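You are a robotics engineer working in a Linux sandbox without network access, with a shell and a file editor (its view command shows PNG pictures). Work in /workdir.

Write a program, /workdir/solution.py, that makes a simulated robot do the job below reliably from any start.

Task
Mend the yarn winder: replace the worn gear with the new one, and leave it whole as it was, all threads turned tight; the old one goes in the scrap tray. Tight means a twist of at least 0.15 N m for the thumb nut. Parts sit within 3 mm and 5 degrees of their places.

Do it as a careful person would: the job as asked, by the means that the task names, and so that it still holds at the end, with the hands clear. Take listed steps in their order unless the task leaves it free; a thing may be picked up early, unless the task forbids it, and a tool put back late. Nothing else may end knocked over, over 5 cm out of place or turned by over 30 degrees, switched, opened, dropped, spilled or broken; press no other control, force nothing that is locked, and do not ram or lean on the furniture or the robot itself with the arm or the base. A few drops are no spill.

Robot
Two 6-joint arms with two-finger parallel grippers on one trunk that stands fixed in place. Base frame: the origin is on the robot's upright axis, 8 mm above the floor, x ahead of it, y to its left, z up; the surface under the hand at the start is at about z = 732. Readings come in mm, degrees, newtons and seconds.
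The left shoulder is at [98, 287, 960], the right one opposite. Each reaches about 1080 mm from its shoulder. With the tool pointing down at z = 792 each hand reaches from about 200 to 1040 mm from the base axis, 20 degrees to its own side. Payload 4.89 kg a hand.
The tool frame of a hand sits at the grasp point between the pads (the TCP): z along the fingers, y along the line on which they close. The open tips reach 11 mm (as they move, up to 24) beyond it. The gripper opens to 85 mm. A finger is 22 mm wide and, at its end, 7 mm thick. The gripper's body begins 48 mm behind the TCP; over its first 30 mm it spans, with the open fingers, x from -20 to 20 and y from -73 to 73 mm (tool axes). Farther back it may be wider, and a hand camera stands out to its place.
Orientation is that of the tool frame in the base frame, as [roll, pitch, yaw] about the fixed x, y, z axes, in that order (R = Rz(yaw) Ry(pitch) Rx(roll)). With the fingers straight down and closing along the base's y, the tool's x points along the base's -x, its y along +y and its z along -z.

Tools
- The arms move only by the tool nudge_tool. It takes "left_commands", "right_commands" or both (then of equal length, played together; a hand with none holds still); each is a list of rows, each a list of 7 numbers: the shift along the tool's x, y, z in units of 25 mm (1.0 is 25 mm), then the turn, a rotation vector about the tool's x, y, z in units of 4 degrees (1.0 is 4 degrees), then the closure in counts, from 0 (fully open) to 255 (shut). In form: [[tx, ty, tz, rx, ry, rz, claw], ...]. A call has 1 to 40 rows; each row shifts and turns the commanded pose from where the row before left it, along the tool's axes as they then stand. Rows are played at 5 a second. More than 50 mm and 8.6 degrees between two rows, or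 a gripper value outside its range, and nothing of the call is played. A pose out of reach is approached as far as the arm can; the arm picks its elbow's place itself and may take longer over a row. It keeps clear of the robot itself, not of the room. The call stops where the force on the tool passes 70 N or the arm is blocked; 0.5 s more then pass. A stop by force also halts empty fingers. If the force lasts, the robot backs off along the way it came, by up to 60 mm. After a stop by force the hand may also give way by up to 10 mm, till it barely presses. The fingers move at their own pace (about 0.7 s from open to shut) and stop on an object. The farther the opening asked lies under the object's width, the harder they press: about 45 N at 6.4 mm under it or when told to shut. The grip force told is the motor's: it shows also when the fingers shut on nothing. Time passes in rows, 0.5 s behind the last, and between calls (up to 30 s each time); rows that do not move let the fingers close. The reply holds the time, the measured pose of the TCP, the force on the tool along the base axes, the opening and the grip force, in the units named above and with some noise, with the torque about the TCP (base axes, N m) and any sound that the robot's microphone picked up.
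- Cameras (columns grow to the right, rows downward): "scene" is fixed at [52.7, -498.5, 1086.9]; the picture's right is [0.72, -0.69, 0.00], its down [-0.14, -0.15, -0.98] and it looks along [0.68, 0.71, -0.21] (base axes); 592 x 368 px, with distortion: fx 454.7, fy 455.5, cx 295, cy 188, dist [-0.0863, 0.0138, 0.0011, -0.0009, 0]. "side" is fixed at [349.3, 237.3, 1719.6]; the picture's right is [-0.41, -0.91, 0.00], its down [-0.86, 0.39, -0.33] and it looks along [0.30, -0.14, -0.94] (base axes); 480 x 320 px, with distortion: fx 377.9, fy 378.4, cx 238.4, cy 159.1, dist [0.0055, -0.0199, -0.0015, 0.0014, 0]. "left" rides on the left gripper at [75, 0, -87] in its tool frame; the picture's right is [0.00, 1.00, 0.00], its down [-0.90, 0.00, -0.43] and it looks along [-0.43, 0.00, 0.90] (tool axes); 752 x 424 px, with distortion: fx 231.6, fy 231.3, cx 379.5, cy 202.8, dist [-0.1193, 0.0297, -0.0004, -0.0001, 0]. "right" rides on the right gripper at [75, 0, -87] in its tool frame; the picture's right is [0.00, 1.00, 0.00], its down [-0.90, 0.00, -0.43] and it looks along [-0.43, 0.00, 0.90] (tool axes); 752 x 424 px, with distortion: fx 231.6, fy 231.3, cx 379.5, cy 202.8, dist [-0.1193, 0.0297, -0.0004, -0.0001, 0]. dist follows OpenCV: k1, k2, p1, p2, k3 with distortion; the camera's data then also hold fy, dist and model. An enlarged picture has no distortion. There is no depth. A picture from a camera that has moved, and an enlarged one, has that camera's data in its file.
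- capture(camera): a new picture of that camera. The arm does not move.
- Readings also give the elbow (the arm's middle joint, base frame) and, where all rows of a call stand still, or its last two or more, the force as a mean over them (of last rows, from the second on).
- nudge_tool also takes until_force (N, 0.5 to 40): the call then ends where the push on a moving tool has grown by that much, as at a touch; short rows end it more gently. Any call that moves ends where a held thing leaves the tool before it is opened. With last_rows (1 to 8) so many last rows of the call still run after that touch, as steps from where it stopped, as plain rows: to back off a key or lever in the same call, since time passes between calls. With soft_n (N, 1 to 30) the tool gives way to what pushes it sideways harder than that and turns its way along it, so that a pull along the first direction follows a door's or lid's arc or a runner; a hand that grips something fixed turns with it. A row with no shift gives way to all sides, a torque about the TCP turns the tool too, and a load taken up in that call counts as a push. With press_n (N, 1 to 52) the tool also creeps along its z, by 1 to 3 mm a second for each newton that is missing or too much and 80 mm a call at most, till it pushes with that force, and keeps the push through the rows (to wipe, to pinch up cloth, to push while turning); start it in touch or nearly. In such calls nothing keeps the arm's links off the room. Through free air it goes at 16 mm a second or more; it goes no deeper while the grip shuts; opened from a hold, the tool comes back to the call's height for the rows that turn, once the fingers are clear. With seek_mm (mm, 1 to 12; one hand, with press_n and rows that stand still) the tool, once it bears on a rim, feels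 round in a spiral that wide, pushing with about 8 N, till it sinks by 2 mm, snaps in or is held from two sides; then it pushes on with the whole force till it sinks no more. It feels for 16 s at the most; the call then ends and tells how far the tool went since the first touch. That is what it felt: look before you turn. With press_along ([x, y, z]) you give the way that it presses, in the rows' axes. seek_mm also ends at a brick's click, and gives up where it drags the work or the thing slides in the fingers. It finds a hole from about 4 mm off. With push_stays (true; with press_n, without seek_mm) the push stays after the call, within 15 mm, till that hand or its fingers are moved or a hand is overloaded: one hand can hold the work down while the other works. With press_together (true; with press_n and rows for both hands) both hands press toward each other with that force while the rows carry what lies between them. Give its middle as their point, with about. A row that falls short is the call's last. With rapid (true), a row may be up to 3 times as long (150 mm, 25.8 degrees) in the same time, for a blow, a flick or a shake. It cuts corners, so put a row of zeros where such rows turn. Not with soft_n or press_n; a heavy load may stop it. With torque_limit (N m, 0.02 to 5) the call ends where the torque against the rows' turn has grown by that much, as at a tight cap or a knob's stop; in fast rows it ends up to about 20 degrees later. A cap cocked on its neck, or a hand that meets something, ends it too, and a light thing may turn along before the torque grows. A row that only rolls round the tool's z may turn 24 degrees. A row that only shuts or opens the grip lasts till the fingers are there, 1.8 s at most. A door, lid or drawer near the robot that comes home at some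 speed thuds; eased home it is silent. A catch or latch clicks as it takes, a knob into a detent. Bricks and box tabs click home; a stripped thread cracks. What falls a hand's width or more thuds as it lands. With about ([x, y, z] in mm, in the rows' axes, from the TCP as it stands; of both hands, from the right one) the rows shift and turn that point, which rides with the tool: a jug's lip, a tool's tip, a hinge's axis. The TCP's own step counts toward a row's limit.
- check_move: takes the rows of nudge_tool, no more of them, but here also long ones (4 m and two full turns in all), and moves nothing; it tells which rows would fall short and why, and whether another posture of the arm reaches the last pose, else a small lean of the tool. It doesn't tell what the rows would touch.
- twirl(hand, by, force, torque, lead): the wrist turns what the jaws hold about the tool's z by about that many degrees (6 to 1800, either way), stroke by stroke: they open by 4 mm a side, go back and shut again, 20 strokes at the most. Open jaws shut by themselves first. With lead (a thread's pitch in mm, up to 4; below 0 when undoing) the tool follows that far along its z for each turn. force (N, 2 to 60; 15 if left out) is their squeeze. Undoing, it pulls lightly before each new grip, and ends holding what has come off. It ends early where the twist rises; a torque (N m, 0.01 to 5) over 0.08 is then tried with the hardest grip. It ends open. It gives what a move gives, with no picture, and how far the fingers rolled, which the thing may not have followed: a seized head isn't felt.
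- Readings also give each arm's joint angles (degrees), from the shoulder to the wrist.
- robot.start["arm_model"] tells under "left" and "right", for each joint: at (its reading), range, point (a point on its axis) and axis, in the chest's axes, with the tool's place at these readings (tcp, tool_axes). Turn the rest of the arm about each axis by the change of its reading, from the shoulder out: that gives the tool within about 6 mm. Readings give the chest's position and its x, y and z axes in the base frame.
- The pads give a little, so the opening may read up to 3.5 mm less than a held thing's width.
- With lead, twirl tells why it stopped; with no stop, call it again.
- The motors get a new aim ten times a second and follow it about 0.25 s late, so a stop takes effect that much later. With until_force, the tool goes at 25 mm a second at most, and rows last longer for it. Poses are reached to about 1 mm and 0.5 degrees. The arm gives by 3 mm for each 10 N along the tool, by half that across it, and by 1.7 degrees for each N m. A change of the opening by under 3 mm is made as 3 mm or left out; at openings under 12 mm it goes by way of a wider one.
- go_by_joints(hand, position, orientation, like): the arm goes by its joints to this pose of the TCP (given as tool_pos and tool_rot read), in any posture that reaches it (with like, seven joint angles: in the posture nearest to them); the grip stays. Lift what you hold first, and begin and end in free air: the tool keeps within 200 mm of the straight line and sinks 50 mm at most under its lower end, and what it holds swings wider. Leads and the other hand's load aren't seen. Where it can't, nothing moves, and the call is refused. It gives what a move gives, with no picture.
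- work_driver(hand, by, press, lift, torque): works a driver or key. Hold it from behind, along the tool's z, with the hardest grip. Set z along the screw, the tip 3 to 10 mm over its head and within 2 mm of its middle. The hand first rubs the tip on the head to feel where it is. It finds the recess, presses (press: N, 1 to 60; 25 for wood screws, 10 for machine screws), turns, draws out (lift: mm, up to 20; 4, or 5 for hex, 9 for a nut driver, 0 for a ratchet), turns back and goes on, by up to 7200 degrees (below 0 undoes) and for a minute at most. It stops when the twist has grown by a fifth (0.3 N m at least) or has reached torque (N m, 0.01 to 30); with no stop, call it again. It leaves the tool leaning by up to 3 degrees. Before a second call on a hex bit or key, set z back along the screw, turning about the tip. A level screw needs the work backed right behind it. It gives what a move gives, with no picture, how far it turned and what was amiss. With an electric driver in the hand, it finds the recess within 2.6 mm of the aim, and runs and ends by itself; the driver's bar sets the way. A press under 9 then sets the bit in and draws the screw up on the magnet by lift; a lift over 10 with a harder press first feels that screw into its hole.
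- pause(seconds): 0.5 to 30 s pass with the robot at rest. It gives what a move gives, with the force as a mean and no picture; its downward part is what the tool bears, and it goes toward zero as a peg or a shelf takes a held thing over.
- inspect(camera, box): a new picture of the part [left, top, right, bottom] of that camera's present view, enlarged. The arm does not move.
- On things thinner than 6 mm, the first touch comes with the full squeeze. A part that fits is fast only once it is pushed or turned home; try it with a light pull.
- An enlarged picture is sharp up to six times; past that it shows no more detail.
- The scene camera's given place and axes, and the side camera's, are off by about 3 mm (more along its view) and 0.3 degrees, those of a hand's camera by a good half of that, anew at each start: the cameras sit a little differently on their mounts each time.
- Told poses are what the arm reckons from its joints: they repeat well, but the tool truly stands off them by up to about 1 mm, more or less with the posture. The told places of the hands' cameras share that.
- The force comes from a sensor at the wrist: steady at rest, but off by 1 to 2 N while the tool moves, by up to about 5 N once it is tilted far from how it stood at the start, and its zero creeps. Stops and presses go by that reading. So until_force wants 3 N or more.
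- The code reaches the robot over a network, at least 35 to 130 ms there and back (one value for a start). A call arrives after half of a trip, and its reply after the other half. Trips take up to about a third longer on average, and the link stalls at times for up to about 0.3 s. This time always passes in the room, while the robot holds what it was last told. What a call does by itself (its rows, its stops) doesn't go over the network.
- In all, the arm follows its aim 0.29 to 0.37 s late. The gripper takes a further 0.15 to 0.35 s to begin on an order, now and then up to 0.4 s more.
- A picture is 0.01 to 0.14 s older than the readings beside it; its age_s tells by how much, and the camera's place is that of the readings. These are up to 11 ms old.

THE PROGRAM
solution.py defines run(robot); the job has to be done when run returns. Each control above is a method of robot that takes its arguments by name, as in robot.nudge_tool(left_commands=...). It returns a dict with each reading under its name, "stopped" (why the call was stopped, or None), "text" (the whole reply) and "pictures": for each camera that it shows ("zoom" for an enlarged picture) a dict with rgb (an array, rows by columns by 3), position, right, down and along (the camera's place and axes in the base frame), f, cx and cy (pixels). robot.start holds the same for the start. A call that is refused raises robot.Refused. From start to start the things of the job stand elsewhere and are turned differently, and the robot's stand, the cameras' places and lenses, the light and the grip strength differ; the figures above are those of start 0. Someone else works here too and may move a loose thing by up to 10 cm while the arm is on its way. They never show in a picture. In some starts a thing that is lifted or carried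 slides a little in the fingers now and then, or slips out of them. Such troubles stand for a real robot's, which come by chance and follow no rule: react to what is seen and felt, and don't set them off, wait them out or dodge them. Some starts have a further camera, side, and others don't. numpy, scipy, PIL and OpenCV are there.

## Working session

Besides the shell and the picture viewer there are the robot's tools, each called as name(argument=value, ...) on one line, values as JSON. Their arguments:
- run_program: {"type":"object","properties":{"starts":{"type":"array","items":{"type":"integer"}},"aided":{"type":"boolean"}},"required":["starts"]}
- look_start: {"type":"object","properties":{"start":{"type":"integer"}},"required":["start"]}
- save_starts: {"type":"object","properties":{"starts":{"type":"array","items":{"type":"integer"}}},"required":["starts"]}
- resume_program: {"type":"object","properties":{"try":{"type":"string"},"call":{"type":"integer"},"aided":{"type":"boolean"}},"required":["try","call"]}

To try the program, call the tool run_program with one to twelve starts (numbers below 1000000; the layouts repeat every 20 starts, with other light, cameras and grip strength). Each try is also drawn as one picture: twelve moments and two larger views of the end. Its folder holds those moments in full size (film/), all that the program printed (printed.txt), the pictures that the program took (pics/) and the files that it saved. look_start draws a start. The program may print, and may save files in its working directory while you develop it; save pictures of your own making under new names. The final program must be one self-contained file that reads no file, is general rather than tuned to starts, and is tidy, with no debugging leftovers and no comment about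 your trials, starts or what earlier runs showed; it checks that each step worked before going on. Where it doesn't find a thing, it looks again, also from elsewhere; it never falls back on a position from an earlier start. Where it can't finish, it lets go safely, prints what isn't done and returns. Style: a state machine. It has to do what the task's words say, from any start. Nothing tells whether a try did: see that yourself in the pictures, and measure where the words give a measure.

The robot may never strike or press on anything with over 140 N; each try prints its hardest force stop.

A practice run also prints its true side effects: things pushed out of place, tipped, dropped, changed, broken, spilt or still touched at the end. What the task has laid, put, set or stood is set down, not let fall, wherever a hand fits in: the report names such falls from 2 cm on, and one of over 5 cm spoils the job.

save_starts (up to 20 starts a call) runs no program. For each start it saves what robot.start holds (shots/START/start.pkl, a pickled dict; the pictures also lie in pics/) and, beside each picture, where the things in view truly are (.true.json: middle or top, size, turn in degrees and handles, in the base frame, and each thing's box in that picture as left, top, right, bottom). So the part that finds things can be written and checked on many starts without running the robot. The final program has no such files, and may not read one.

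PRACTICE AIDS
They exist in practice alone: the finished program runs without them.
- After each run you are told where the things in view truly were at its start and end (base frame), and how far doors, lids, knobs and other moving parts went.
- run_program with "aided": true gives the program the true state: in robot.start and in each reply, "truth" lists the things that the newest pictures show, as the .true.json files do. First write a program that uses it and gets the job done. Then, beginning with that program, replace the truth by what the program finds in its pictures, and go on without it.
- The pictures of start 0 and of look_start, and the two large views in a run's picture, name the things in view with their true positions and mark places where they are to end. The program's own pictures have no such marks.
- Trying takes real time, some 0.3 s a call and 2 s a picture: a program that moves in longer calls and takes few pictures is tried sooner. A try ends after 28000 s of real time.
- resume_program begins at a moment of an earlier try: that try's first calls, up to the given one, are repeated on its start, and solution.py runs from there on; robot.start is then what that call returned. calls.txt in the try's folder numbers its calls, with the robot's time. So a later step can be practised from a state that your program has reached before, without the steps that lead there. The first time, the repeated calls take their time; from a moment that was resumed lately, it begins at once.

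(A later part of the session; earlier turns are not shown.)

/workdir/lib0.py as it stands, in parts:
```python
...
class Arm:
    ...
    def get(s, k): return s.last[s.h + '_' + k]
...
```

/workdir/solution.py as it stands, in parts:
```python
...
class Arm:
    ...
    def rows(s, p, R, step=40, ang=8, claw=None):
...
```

```bash
cd /workdir; R=runs/008_start0; sed -e 's/ cmd \[[^]]*\]//; s/ ff [0-9.]*//' $R/printed.txt | cut -c1-260
```

```text
touch t 786.7 pos [641.3, 234.0, 820.2] rot [-179.8, 0.0, -178.6] F [0.7, -0.9, 1.2] T [0.13, 0.09, 0.0] w 25.2 stop stopped in row 5 (left hand): the force on the tool changed by as much as was asked; the commanded pose now lies on the row's line, as far alon
   | left joints allow a turn about the tool's z of: [180.0, -160.0] | the left tool went since the first touch: [-4.1, -0.5, -3.5] | stopped in row 3 (left hand): it sank and bears again, or is held from two sides; the commanded pose is now the measured one
seek t 794.9 pos [637.2, 233.8, 816.6] rot [179.8, 0.3, -178.7] F [1.8, -1.3, 0.9] T [0.1, 0.2, -0.02] w 25.2 stop stopped in row 3 (left hand): it sank and bears again, or is held from two sides; the commanded pose is now the measured one
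   truth [('thumb nut', [639.0, 234.0, 797.0], -76.0, 0), ('thumb nut', [535.0, -18.0, 740.0], -29.0, 0)]
   | left joints allow a turn about the tool's z of: [180.0, -160.0]
press t 796.7 pos [637.1, 233.8, 816.6] rot [179.8, 0.4, -178.7] F [-0.9, -0.5, 10.0] T [0.13, 0.28, -0.03] w 25.2 stop None
   truth [('thumb nut', [639.0, 234.0, 797.0], -76.0, 0), ('thumb nut', [535.0, -18.0, 740.0], -29.0, 0)]
roll t 798.6 pos [639.8, 235.1, 816.2] rot [179.5, -0.7, 61.8] F [7.2, 3.6, 8.5] T [0.1, 0.13, 0.03] w 25.2 stop None
   | left joints allow a turn about the tool's z of: [60.0, -280.0]
   truth [('thumb nut', [639.0, 234.0, 796.0], 165.0, 0), ('thumb nut', [535.0, -18.0, 740.0], -29.0, 0)]
regrip t 804.7 pos [638.3, 234.6, 812.1] rot [-179.7, 0.1, -58.7] F [4.5, 2.5, 0.9] T [0.12, 0.07, 0.02] w 25.2 stop None
roll t 807.8 pos [638.8, 233.0, 811.0] rot [179.5, -0.2, 61.6] F [3.3, -3.5, 4.6] T [-0.14, 0.16, 0.0] w 25.2 stop None
   | left joints allow a turn about the tool's z of: [60.0, -280.0]
   truth [('thumb nut', [639.0, 234.0, 796.0], -74.0, 0), ('thumb nut', [535.0, -18.0, 740.0], -29.0, 0)]
regrip t 814.2 pos [638.2, 235.0, 809.1] rot [-179.6, 0.0, -58.4] F [5.0, 1.5, 0.9] T [0.11, 0.13, 0.01] w 24.8 stop None
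roll t 817.2 pos [638.4, 232.7, 808.1] rot [179.6, 0.0, 61.4] F [3.3, -3.8, 5.3] T [-0.01, 0.09, 0.02] w 24.8 stop None
   | left joints allow a turn about the tool's z of: [60.0, -280.0]
   truth [('thumb nut', [639.0, 234.0, 795.0], 46.0, 0), ('thumb nut', [535.0, -18.0, 740.0], -29.0, 0)]
regrip t 823.6 pos [638.5, 234.6, 806.4] rot [-179.5, -0.1, -58.4] F [3.7, 0.9, 0.2] T [0.16, 0.05, -0.02] w 24.8 stop None
roll t 827.2 pos [638.6, 232.9, 805.4] rot [179.5, -0.2, 61.4] F [3.5, -3.7, 4.0] T [-0.04, 0.03, 0.01] w 24.8 stop None
   | left joints allow a turn about the tool's z of: [60.0, -280.0]
   truth [('thumb nut', [639.0, 234.0, 794.0], 166.0, 0), ('thumb nut', [535.0, -18.0, 740.0], -29.0, 0)]
   | fingers rolled: 880.0 | strokes: 7
 t 895.9 pos [639.6, 234.0, 805.0] rot [179.7, 0.1, 21.3] F [0.1, -1.0, 1.0] T [0.14, 0.04, 0.0] w 37.2 stop None
   truth [('thumb nut', [639.0, 234.0, 791.0], -30.0, 0), ('thumb nut', [535.0, -18.0, 740.0], -29.0, 0)]
   | fingers rolled: 433.0 | strokes: 5 | stopped: the twist at the wrist rose to the torque asked for
 t 943.4 pos [639.2, 233.8, 805.0] rot [-179.8, -0.1, -173.9] F [1.0, -0.8, 1.2] T [0.11, 0.16, -0.01] w 38.0 stop the twist at the wrist rose to the torque asked for
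   truth [('thumb nut', [639.0, 234.0, 789.0], -98.0, 0), ('thumb nut', [535.0, -18.0, 740.0], -29.0, 0)]
regrip t 945.9 pos [639.2, 233.8, 805.0] rot [-179.7, 0.0, -178.4] F [0.4, -1.5, 1.3] T [0.34, 0.15, -0.07] w 25.6 stop None
extra t 946.8 pos [639.1, 233.8, 805.0] rot [-179.7, 0.0, -179.4] F [1.0, -1.8, 0.7] T [0.23, 0.19, 0.52] w 25.6 stop None
   | left joints allow a turn about the tool's z of: [180.0, -170.0]
extra t 947.6 pos [639.1, 233.8, 805.0] rot [-179.8, 0.0, 178.6] F [0.8, -1.4, 1.0] T [0.14, 0.14, 0.41] w 25.6 stop None
   | left joints allow a turn about the tool's z of: [170.0, -170.0]
extra t 948.5 pos [639.1, 233.8, 805.0] rot [-179.8, 0.0, 176.5] F [1.5, -0.9, 0.6] T [0.17, 0.2, 0.42] w 25.6 stop None
   | left joints allow a turn about the tool's z of: [170.0, -170.0]
extra t 949.4 pos [639.1, 233.8, 805.0] rot [-179.7, 0.0, 174.4] F [0.6, -0.7, 1.2] T [0.04, 0.1, 0.41] w 25.6 stop None
   | left joints allow a turn about the tool's z of: [170.0, -170.0]
extra t 950.3 pos [639.1, 233.8, 804.9] rot [-179.8, 0.0, 172.4] F [0.7, -0.6, 2.3] T [0.09, 0.16, 0.39] w 26.0 stop None
   | left joints allow a turn about the tool's z of: [170.0, -170.0]
   truth [('thumb nut', [639.0, 234.0, 789.0], -99.0, 0), ('thumb nut', [535.0, -18.0, 740.0], -29.0, 0)]
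grip t 958.8 pos [510.5, 159.8, 766.7] rot [179.7, 0.2, -178.7] F [0.6, -0.6, 1.6] T [0.09, 0.09, -0.01] w 28.0 stop None
touch t 964.4 pos [643.1, 162.6, 841.7] rot [179.7, 0.2, -178.7] F [0.9, -0.1, 1.9] T [0.0, 0.13, -0.01] w 28.0 stop stopped in row 5 (left hand): the force on the tool changed by as much as was asked; the commanded pose now lies on the row's line, as far alon
   | left joints allow a turn about the tool's z of: [180.0, -160.0] | the left tool went since the first touch: [-2.7, -0.2, -23.9] | stopped in row 3 (left hand): it sank and bears again, or is held from two sides; the commanded pose is now the measured one
seek t 970.5 pos [640.8, 162.5, 817.7] rot [179.8, 0.2, -178.7] F [1.2, -0.7, 2.5] T [0.1, 0.18, -0.01] w 28.0 stop stopped in row 3 (left hand): it sank and bears again, or is held from two sides; the commanded pose is now the measured one
   truth [('hand wheel', [641.0, 163.0, 801.0], -89.0, 0)]
   | left joints allow a turn about the tool's z of: [180.0, -160.0]
press 8 t 972.9 pos [640.9, 162.5, 817.6] rot [179.8, 0.2, -178.7] F [0.0, -0.4, 6.2] T [0.11, 0.18, -0.01] w 28.0 stop None
   truth [('hand wheel', [641.0, 163.0, 801.0], -89.0, 0)]
   | left joints allow a turn about the tool's z of: [180.0, -160.0]
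press 15 t 975.2 pos [640.9, 162.5, 817.5] rot [179.8, 0.2, -178.7] F [-2.0, 0.4, 13.1] T [0.11, 0.23, 0.0] w 28.0 stop None
   truth [('hand wheel', [641.0, 163.0, 801.0], -89.0, 0)]
   | left joints allow a turn about the tool's z of: [180.0, -160.0] | heard: snap
press 25 t 977.6 pos [640.3, 162.5, 816.7] rot [179.8, 0.3, -178.7] F [-5.3, 0.9, 24.0] T [0.21, 0.31, 0.01] w 28.0 stop None
   truth [('hand wheel', [641.0, 163.0, 800.0], -89.0, 0)]
   | left joints allow a turn about the tool's z of: [180.0, -160.0]
press 35 t 979.9 pos [640.2, 162.5, 816.6] rot [179.9, 0.4, -178.7] F [-8.9, 2.5, 35.0] T [0.18, 0.32, 0.0] w 28.0 stop None
   truth [('hand wheel', [641.0, 163.0, 800.0], -89.0, 0)]
   | left joints allow a turn about the tool's z of: [180.0, -160.0]
press 45 t 982.3 pos [641.0, 162.8, 813.6] rot [-179.9, 0.3, -178.7] F [-10.7, 6.0, 44.5] T [-0.35, 0.52, 0.09] w 28.0 stop None
   truth [('hand wheel', [641.0, 163.0, 800.0], -89.0, 0)]
   | left joints allow a turn about the tool's z of: [180.0, -160.0]
press 52 t 984.6 pos [641.1, 162.8, 813.5] rot [-179.9, 0.2, -178.7] F [-11.5, 9.9, 51.5] T [-0.76, 0.78, 0.15] w 28.0 stop None
   truth [('hand wheel', [641.0, 163.0, 800.0], -89.0, 0)]
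open t 986.8 pos [641.1, 162.9, 813.5] rot [-179.8, 0.0, -178.7] F [0.9, -0.7, 1.2] T [0.09, 0.15, 0.0] w 54.8 stop None
   truth [('hand wheel', [641.0, 163.0, 800.0], -89.0, 0)]
grip t 994.2 pos [512.8, 52.0, 781.4] rot [179.8, 0.2, -178.7] F [0.4, -0.7, 1.0] T [0.05, 0.07, 0.0] w 34.8 stop None
touch t 1000.1 pos [644.3, 54.9, 854.9] rot [179.8, 0.2, -178.7] F [1.0, -1.2, 1.2] T [0.17, 0.25, -0.01] w 34.8 stop stopped in row 6 (left hand): the force on the tool changed by as much as was asked; the commanded pose now lies on the row's line, as far alo
   | left joints allow a turn about the tool's z of: [190.0, -150.0] | the left tool went since the first touch: [-1.1, 0.2, -14.4] | stopped in row 3 (left hand): it sank and bears again, or is held from two sides; the commanded pose is now the measured one
seek t 1003.0 pos [643.9, 54.9, 840.5] rot [179.9, 0.1, -178.7] F [-0.9, -1.5, 0.6] T [0.14, 0.17, -0.02] w 34.8 stop stopped in row 3 (left hand): it sank and bears again, or is held from two sides; the commanded pose is now the measured one
   truth [('winding cone', [645.0, 55.0, 833.0], -89.0, 2)]
   | left joints allow a turn about the tool's z of: [190.0, -150.0]
press 8 t 1005.4 pos [643.8, 54.8, 833.4] rot [179.9, 0.0, -178.7] F [-6.0, 0.0, 5.0] T [0.15, 0.23, 0.0] w 34.8 stop None
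   truth [('winding cone', [645.0, 55.0, 826.0], -89.0, 3)]
   | left joints allow a turn about the tool's z of: [190.0, -150.0]
press 15 t 1007.7 pos [643.5, 54.8, 832.5] rot [179.9, 0.2, -178.7] F [-9.0, 2.0, 14.0] T [0.1, 0.21, 0.0] w 34.8 stop None
   truth [('winding cone', [644.0, 55.0, 825.0], -89.0, 2)]
   | left joints allow a turn about the tool's z of: [190.0, -150.0]
press 25 t 1010.1 pos [643.5, 54.8, 832.3] rot [179.9, 0.2, -178.7] F [-11.8, 3.4, 24.4] T [0.14, 0.27, -0.01] w 34.8 stop None
   truth [('winding cone', [644.0, 55.0, 825.0], -89.0, 2)]
   | left joints allow a turn about the tool's z of: [190.0, -150.0] | heard: snap
press 35 t 1012.4 pos [643.5, 54.9, 831.3] rot [179.9, 0.3, -178.7] F [-14.2, 4.8, 35.3] T [0.19, 0.38, 0.0] w 34.8 stop None
   truth [('winding cone', [644.0, 55.0, 824.0], -89.0, 1)]
   | left joints allow a turn about the tool's z of: [190.0, -150.0]
press 45 t 1014.8 pos [643.5, 54.9, 831.3] rot [179.9, 0.3, -178.6] F [-16.9, 5.9, 45.6] T [0.23, 0.45, 0.06] w 34.8 stop None
   truth [('winding cone', [644.0, 55.0, 824.0], -89.0, 1)]
   | left joints allow a turn about the tool's z of: [190.0, -150.0]
press 52 t 1017.2 pos [643.4, 54.9, 831.3] rot [179.9, 0.4, -178.6] F [-18.4, 6.5, 52.2] T [0.27, 0.48, 0.06] w 34.8 stop None
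   truth [('winding cone', [644.0, 55.0, 824.0], -89.0, 1)]
open t 1020.0 pos [643.1, 54.9, 831.3] rot [179.9, 0.3, -178.7] F [0.3, -0.5, 1.1] T [0.08, 0.06, 0.0] w 55.2 stop None
   truth [('winding cone', [643.0, 55.0, 824.0], -89.0, 0)]
```

```bash
cd /workdir; cat > dev.py <<'E'
import json, numpy as np, cv2
from PIL import Image
from lib0 import project
def load(path):
    path=path.replace('.png','')
    d=json.load(open(path+'.json'))
    d={k:(np.array(v,float) if isinstance(v,list) else v) for k,v in d.items()}
    d['rgb']=np.array(Image.open(path+'.png').convert('RGB')); return d
def ray(pic,uv):
    K=np.array([[pic['f'],0,pic['cx']],[0,pic.get('fy',pic['f']),pic['cy']],[0,0,1]])
    x,y=cv2.undistortPoints(np.array([[uv]],float),K,pic.get('dist',np.zeros(5))).ravel()
    d=pic['right']*x+pic['down']*y+pic['along']; return d/np.linalg.norm(d)
def tri(obs):
    A=np.zeros((3,3));b=np.zeros(3)
    for pic,uv in obs:
        d=ray(pic,uv);M=np.eye(3)-np.outer(d,d);A+=M;b+=M@pic['position']
    return np.linalg.solve(A,b)
n = [np.array([639.,234,789]), np.array([645.,-16,789])]
U = (n[1]-n[0]); U/=np.linalg.norm(U); V = np.cross([0,0,1],U)
O = (n[0]+n[1])/2; O[2] = 732
W0 = lambda u,v,z: O+U*u+V*v+[0,0,z]
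L0 = lambda p: np.round([(p-O)@U,(p-O)@V,p[2]-732],1)
E
python3 -c "
from dev import *
P='runs/002_start0/pics/'
a,b,c=load(P+'003_zoom'),load(P+'007_zoom'),load(P+'012_zoom')
print('ring centre',L0(tri([(a,(930-752,204)),(b,(504,896-848)),(c,(1093-752,1291-1272))])))
print('foot',L0(tri([(a,(977-752,114)),(b,(500,1095-848)),(c,(1088-752,1338-1272))])))
print('nut',L0(tri([(b,(454,1044-848)),(c,(1148-752,1373-1272))])))
"
python3 -c "
from PIL import Image
i=Image.open('runs/005_start0/pics/104_zoom.png').crop((130,60,430,340)).resize((1050,980),Image.LANCZOS);i.save('pics/a.png')"; ls runs/008_start0/pics | head -50 | tr '\n' ' '
```

```text
ring centre [ 98.3  73.3 129.1]
foot [99.6 74.9 10.3]
nut [123.4  -1.9  68. ]
302_zoom.json 302_zoom.png 308_left.json 308_left.png 309_zoom.json 309_zoom.png 311_zoom.json 311_zoom.png 313_zoom.json 313_zoom.png 318_zoom.json 318_zoom.png 323_zoom.json 323_zoom.png 328_zoom.json 328_zoom.png 333_zoom.json 333_zoom.png 336_zoom.json 336_zoom.png 344_zoom.json 344_zoom.png 355_left.json 355_left.png 356_zoom.json 356_zoom.png 358_zoom.json 358_zoom.png 360_zoom.json 360_zoom.png 362_zoom.json 362_zoom.png 364_zoom.json 364_zoom.png 366_zoom.json 366_zoom.png 368_zoom.json 368_zoom.png 371_zoom.json 371_zoom.png 381_left.json 381_left.png 382_zoom.json 382_zoom.png 384_zoom.json 384_zoom.png 386_zoom.json 386_zoom.png 388_zoom.json 388_zoom.png 
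```

View /workdir/pics/a.png

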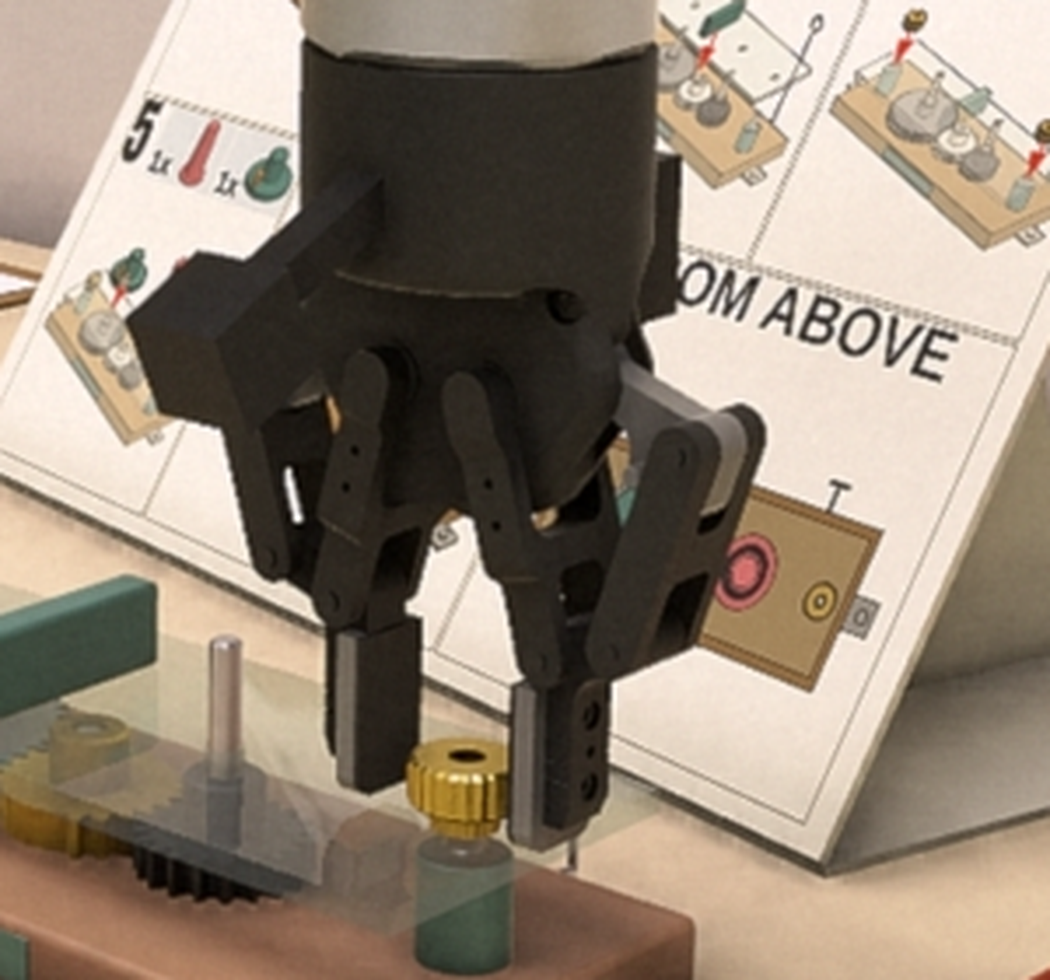

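```bash
cd /workdir; cat > aided.py <<'E'
import numpy as np, pickle, time
from scipy.spatial.transform import Rotation as Rot
UP=np.array([0,0,1.])
def rot_of(rpy): return Rot.from_euler('xyz', rpy, degrees=True).as_matrix()
def down(yaw): return Rot.from_euler('z', yaw, degrees=True).as_matrix() @ np.diag([-1., 1., -1.])
def counts(w): return float(np.clip((85 - w) / 85 * 255, 0, 255))
def project(pic, P):
    d = np.asarray(P, float) - pic['position']
    x, y, z = d @ pic['right'], d @ pic['down'], d @ pic['along']
    x, y = x / z, y / z
    if 'dist' in pic:
        k1, k2, p1, p2, k3 = pic['dist']; r2 = x * x + y * y
        g = 1 + k1 * r2 + k2 * r2 ** 2 + k3 * r2 ** 3
        x, y = x * g + 2 * p1 * x * y + p2 * (r2 + 2 * x * x), y * g + p1 * (r2 + 2 * y * y) + 2 * p2 * x * y
    return np.stack([pic['cx'] + pic['f'] * x, pic['cy'] + pic.get('fy', pic['f']) * y], -1)
LOG=[]
class Arm:
    def __init__(s, robot, hand):
        s.r, s.h = robot, hand; s.last = robot.start; s.claw = 0.
        s.cam = dict(robot.start['pictures'][hand])
        s.mount = s.R.T @ (s.cam['position'] - s.p); s.axes = {k: s.R.T @ s.cam[k] for k in ('right','down','along')}
        s.base=np.array(robot.start['arm_model'][hand]['point'][0][:2])
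    def get(s, k): return s.last[s.h + '_' + k]
    @property
    def p(s): return np.array(s.get('tool_pos'), float)
    @property
    def R(s): return rot_of(s.get('tool_rot'))
    def send(s, rows, **kw):
        for i in range(0,len(rows),40):
            s.last = s.r.nudge_tool(**{s.h + '_commands': rows[i:i+40]}, **kw)
            s.extra()
            if s.last['stopped']: break
        return s.last
    def extra(s):
        e=[l for l in s.last['text'].split('\n') if not l.startswith(('left_','right_','chest','clock')) and 'joints allow' not in l and 'changed by as much' not in l]
        if e: print('      |',s.last['clock'],s.get('tool_pos'),s.get('gripper_width'),' | '.join(e))
    def path(s, pts, R=None, step=40, w=None, **kw):
        if w is not None: s.claw=counts(w)
        p0,Rc=s.p,s.R; rows=[]
        for p in pts:
            p=np.array(p,float); rv = Rot.from_matrix(Rc.T @ R).as_rotvec() if R is not None else np.zeros(3)
            n = int(max(1, np.ceil(np.linalg.norm(p - p0) / step), np.ceil(np.degrees(np.linalg.norm(rv)) / 8)))
            for i in range(n):
                rows.append([float(x) for x in [*(Rc.T @ (p - p0) / n / 25), *(np.degrees(rv) / n / 4), s.claw]])
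                Rc = Rc @ Rot.from_rotvec(rv / n).as_matrix()
            p0=p
        return s.send(rows,**kw)
    def settle(s,p,R):
        errs=[]
        for k in range(3):
            e=np.linalg.norm(s.p-p); errs.append(round(e,2))
            if e<0.35: break
            s.path([p],R,step=15)
        print('      settle',errs)
    def grip(s, w):
        s.claw = counts(w); return s.send([[0, 0, 0, 0, 0, 0, s.claw]])
    def still(s,n,**kw): return s.send([[0, 0, 0, 0, 0, 0, s.claw]]*n,**kw)
    def show(s, tag=''):
        print('  ',tag, s.h[0], 't', s.last['clock'], 'pos', s.get('tool_pos'), 'rot', s.get('tool_rot'), 'F', s.get('force'), 'w', s.get('gripper_width'), 'ff', s.get('finger_force'), flush=True)
    def snap(s,tag,P=None,half=40):
        if P is None: r=s.r.capture(camera=s.h); pic=r['pictures'][s.h]
        else:
            cam=dict(s.cam); cam['position']=s.p+s.R@s.mount
            for k,v in s.axes.items(): cam[k]=s.R@v
            u, v = project(cam, P); d = (P - cam['position']) @ cam['along']; H, W = cam['rgb'].shape[:2]
            hh = half * cam['f'] / d; hw = hh * W / H
            r=s.r.inspect(camera=s.h, box=[int(round(b)) for b in [max(0, u - hw), max(0, v - hh), min(W, u + hw), min(H, v + hh)]]); pic=r['pictures']['zoom']
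        LOG.append(dict(tag=tag,hand=s.h,pic=pic,truth=r['truth'],p=s.p,R=s.R,w=s.get('gripper_width'),aim=P))
        return r['truth']
def find(tr,name,near=None):
    c=[t for t in tr if t['name']==name and 'centre' in t]
    if not c: return None
    if near is not None: c.sort(key=lambda t: np.linalg.norm(np.array(t['centre'])[:2]-near[:2]))
    return c[0]
def brief(t): return t and (t['centre'],t['yaw'],t['tilt'])
PARTS={ # name, u, seat z, height, tcp above foot, width, pin top, half
 'cone':('winding cone',54,50,83,62,33,74,60),'wheel':('hand wheel',-54,50,36,35,28,74,48),
 'nut1':('thumb nut',-125,49,16,27,26,60,25),'nut2':('thumb nut',125,49,16,27,26,60,25),
 'cover':('gear cover',0,43,28,33,12,74,55),'worn':('worn gear',10,18,24,38,20,41,36),'new':('new gear',10,18,24,38,20,41,36)}
def run(robot):
    t0=time.time()
    try: job(robot)
    finally: pickle.dump(LOG,open('log.pkl','wb'))
def job(robot):
    tr=robot.start['truth']
    n = sorted([np.array(t['centre']) for t in tr if t['name']=='thumb nut'], key=lambda p: -p[1])
    U = (n[1]-n[0]); U/=np.linalg.norm(U); V = np.cross([0,0,1],U)
    O = (n[0]+n[1])/2; O[2] -= 57; z0=O[2]
    W = lambda u,v,z: O+U*u+V*v+[0,0,z]
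    yaw = np.degrees(np.arctan2(V[1],V[0])); R=down(yaw)
    L,Rt=Arm(robot,'left'),Arm(robot,'right')
    at=lambda p,z: np.array([p[0],p[1],z0+z])
    def rest(A):
        q=np.array([450,np.sign(A.base[1])*500,z0+300])
        if np.linalg.norm(A.p-q)>20: A.path([at(A.p,max(250,A.p[2]-z0)),q],down(0),step=48)
    def use(A):
        rest(L if A is Rt else Rt); return A
    for A in (Rt,L):
        use(A)
        A.path([W(0,-200,300)],R,step=48); A.snap('survey'); A.snap('fingers',A.p-11*UP,38)
        A.path([W(0,0,175)],R,step=48); A.snap('winder',W(0,0,60),95)
    where={k:W(v[1],0,v[2]) for k,v in PARTS.items()}
    where['new']=at(find(tr,'new gear')['centre'],0)
    g=where['new']
    spots={'cone':(70,-125),'wheel':(-60,-125),'nut1':(-150,-105),'nut2':(160,-105),'cover':(0,-240)}
    for k,(u,v) in spots.items():
        if k!='cover':
            while np.linalg.norm(W(u,v,0)-g)<85 or any(j!=k and j!='cover' and np.hypot(u-a,v-b)<80 for j,(a,b) in spots.items()): u+=10*np.sign(u)
            spots[k]=(u,v)
        elif np.abs((g-O)@V+240)<90: spots[k]=(0,-270)
    steps=[(k,False) for k in ('cone','nut2','wheel','nut1','cover','worn')]+[(k,True) for k in ('new','cover','nut1','nut2','wheel','cone')]
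    for key,mount in steps:
        name,u,zs,h,zg,w,pin,half=PARTS[key]
        seated=not mount
        for attempt in range(4):
            goal=W(u,0,zs) if mount else (W(280,90,4) if key=='worn' else W(*spots[key],0))
            A=use(min((L,Rt),key=lambda A:max(np.linalg.norm(A.base-goal[:2]),np.linalg.norm(A.base-where[key][:2]))))
            print(key,'mount' if mount else 'remove',A.h,attempt)
            src=where[key]
            for k in range(4):
                A.path([at(A.p,max(190,A.p[2]-z0)),at(src,190),src+UP*(h+42)],R,step=48,w=w+30)
                t=find(A.snap('hover '+key,src+UP*h/2,half),name,src) or find(A.snap('wide'),name,src)
                print('    hover',brief(t))
                if t is None:
                    A.path([at(src,300)-V*100],R); t=find(A.snap('wide'),name,src); print('    wide',brief(t))
                    if t is None: return
                if t['tilt']>15:
                    print('TIPPED'); c=np.array(t['centre']); A.path([at(A.p,190),at(c,150)],R); A.snap('tipped '+key,c,half+20); A.snap('wide'); return
                new=np.array(t['centre'])-UP*h/2
                moved=np.linalg.norm(new-src)>6; src=new
                if moved: print('    MOVED at hover'); continue
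                A.path([src+UP*(h+27)],R,w=w+14); A.settle(src+UP*(h+27),R)
                A.path([src+UP*zg],R,step=5,until_force=6); A.show('down')
                t=find(A.snap('down '+key,src+UP*h/2,half),name,src)
                if t is None or np.linalg.norm(np.array(t['centre'])-UP*h/2-src)>4: print('    MOVED at down',brief(t)); continue
                break
            if seated and key.startswith('nut'):
                for k in range(6):
                    A.last=robot.twirl(hand=A.h,by=-1800,force=15,torque=1.0,lead=-1.25); A.extra()
                    if A.get('gripper_width')<30: break
                    A.claw=counts(38); A.path([[*src[:2],A.p[2]-.5]],R)
                A.claw=255.; A.path([A.p+UP*8]); A.path([A.p],R)
            else:
                A.grip(0); A.show('grip')
                if seated: A.path([A.p+UP*(pin-zs+6)],step=4); A.show('pulled')
            seated=False
            zc=(82 if key in('cone','wheel','cover','worn','new') else 70)+zg
            if key=='new': zc=150+zg
            if key=='worn':
                pts=[at(A.p,zc),W(200,0,zc),at(goal,zc)]
            else: pts=[at(A.p,zc),at(goal,zc)]
            zh=(pin+8 if mount else 12+(22 if key=='worn' else 0))+zg
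            A.path(pts+[at(goal,zh)],R,step=25); A.show('carried')
            t=find(A.snap('held '+key,A.p-UP*(zg-h/2),half),name,A.p)
            off=t and np.array(t['centre'])-UP*h/2-(A.p-UP*zg)
            print('    held',brief(t),off)
            if A.get('gripper_width')<w-6 or A.last['stopped']:
                A.last=robot.pause(seconds=1); A.extra(); A.show('paused')
                t=find(A.snap('wide'),name,A.p); print('    SLIPPED',brief(t))
                A.path([at(A.p,200)],R,w=50)
                t=find(A.snap('wide'),name,A.p); print('    SLIPPED',brief(t))
                if t is None: return
                where[key]=np.array(t['centre'])-UP*h/2; continue
            if np.linalg.norm(off)>2.5 or t['tilt']>2: print('    SLID')
            if key=='worn':
                t=find(A.snap('wide'),'scrap tray')
                if t: goal=at(t['centre'],4)
            A.settle(at(goal,zh)-off,R)
            end=goal+UP*zg-off
            A.path([end-UP*6],R,step=3,until_force=4); A.show('touch')
            if mount:
                low=end[2]+(8 if key.startswith('nut') else 0)
                for k in range(3):
                    if A.p[2]<low+(1 if key.startswith('nut') else 3): break
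                    A.still(3,press_n=8,seek_mm=4); A.show('seek')
                    A.path([A.p-UP*30],step=3,until_force=5); A.show('touch')
                if key in('cone','wheel'):
                    for k in range(12):
                        A.path([A.p-UP*2.5]); A.show('push')
                        if 'snap' in A.last['text'] or A.get('force')[2]>50: break
                    A.path([A.p+UP*A.get('force')[2]*0.4]); A.show('eased')
                if key.startswith('nut'):
                    A.snap('onstud '+key,A.p-UP*(zg-h/2),half)
                    for k in range(6):
                        A.last=robot.twirl(hand=A.h,by=1800,force=15,torque=0.28,lead=1.25); A.extra()
                        stop=A.last['stopped']; A.claw=counts(38); A.path([[*goal[:2],A.p[2]]],R)
                        if stop: break
            A.grip(w+14); A.path([A.p+UP*(h+42-zg)],step=20); A.show('left')
            t=find(A.snap('placed '+key,goal+UP*h/2,half),name,goal); print('    placed',brief(t),np.round(goal+UP*h/2,1))
            where[key]=goal
            break
    A.path([at(A.p,190),W(0,0,190)],R,w=85); A.snap('final',W(0,0,60),95)
    rest(A)
E
cp aided.py solution.py
```

```text
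(no output)
```

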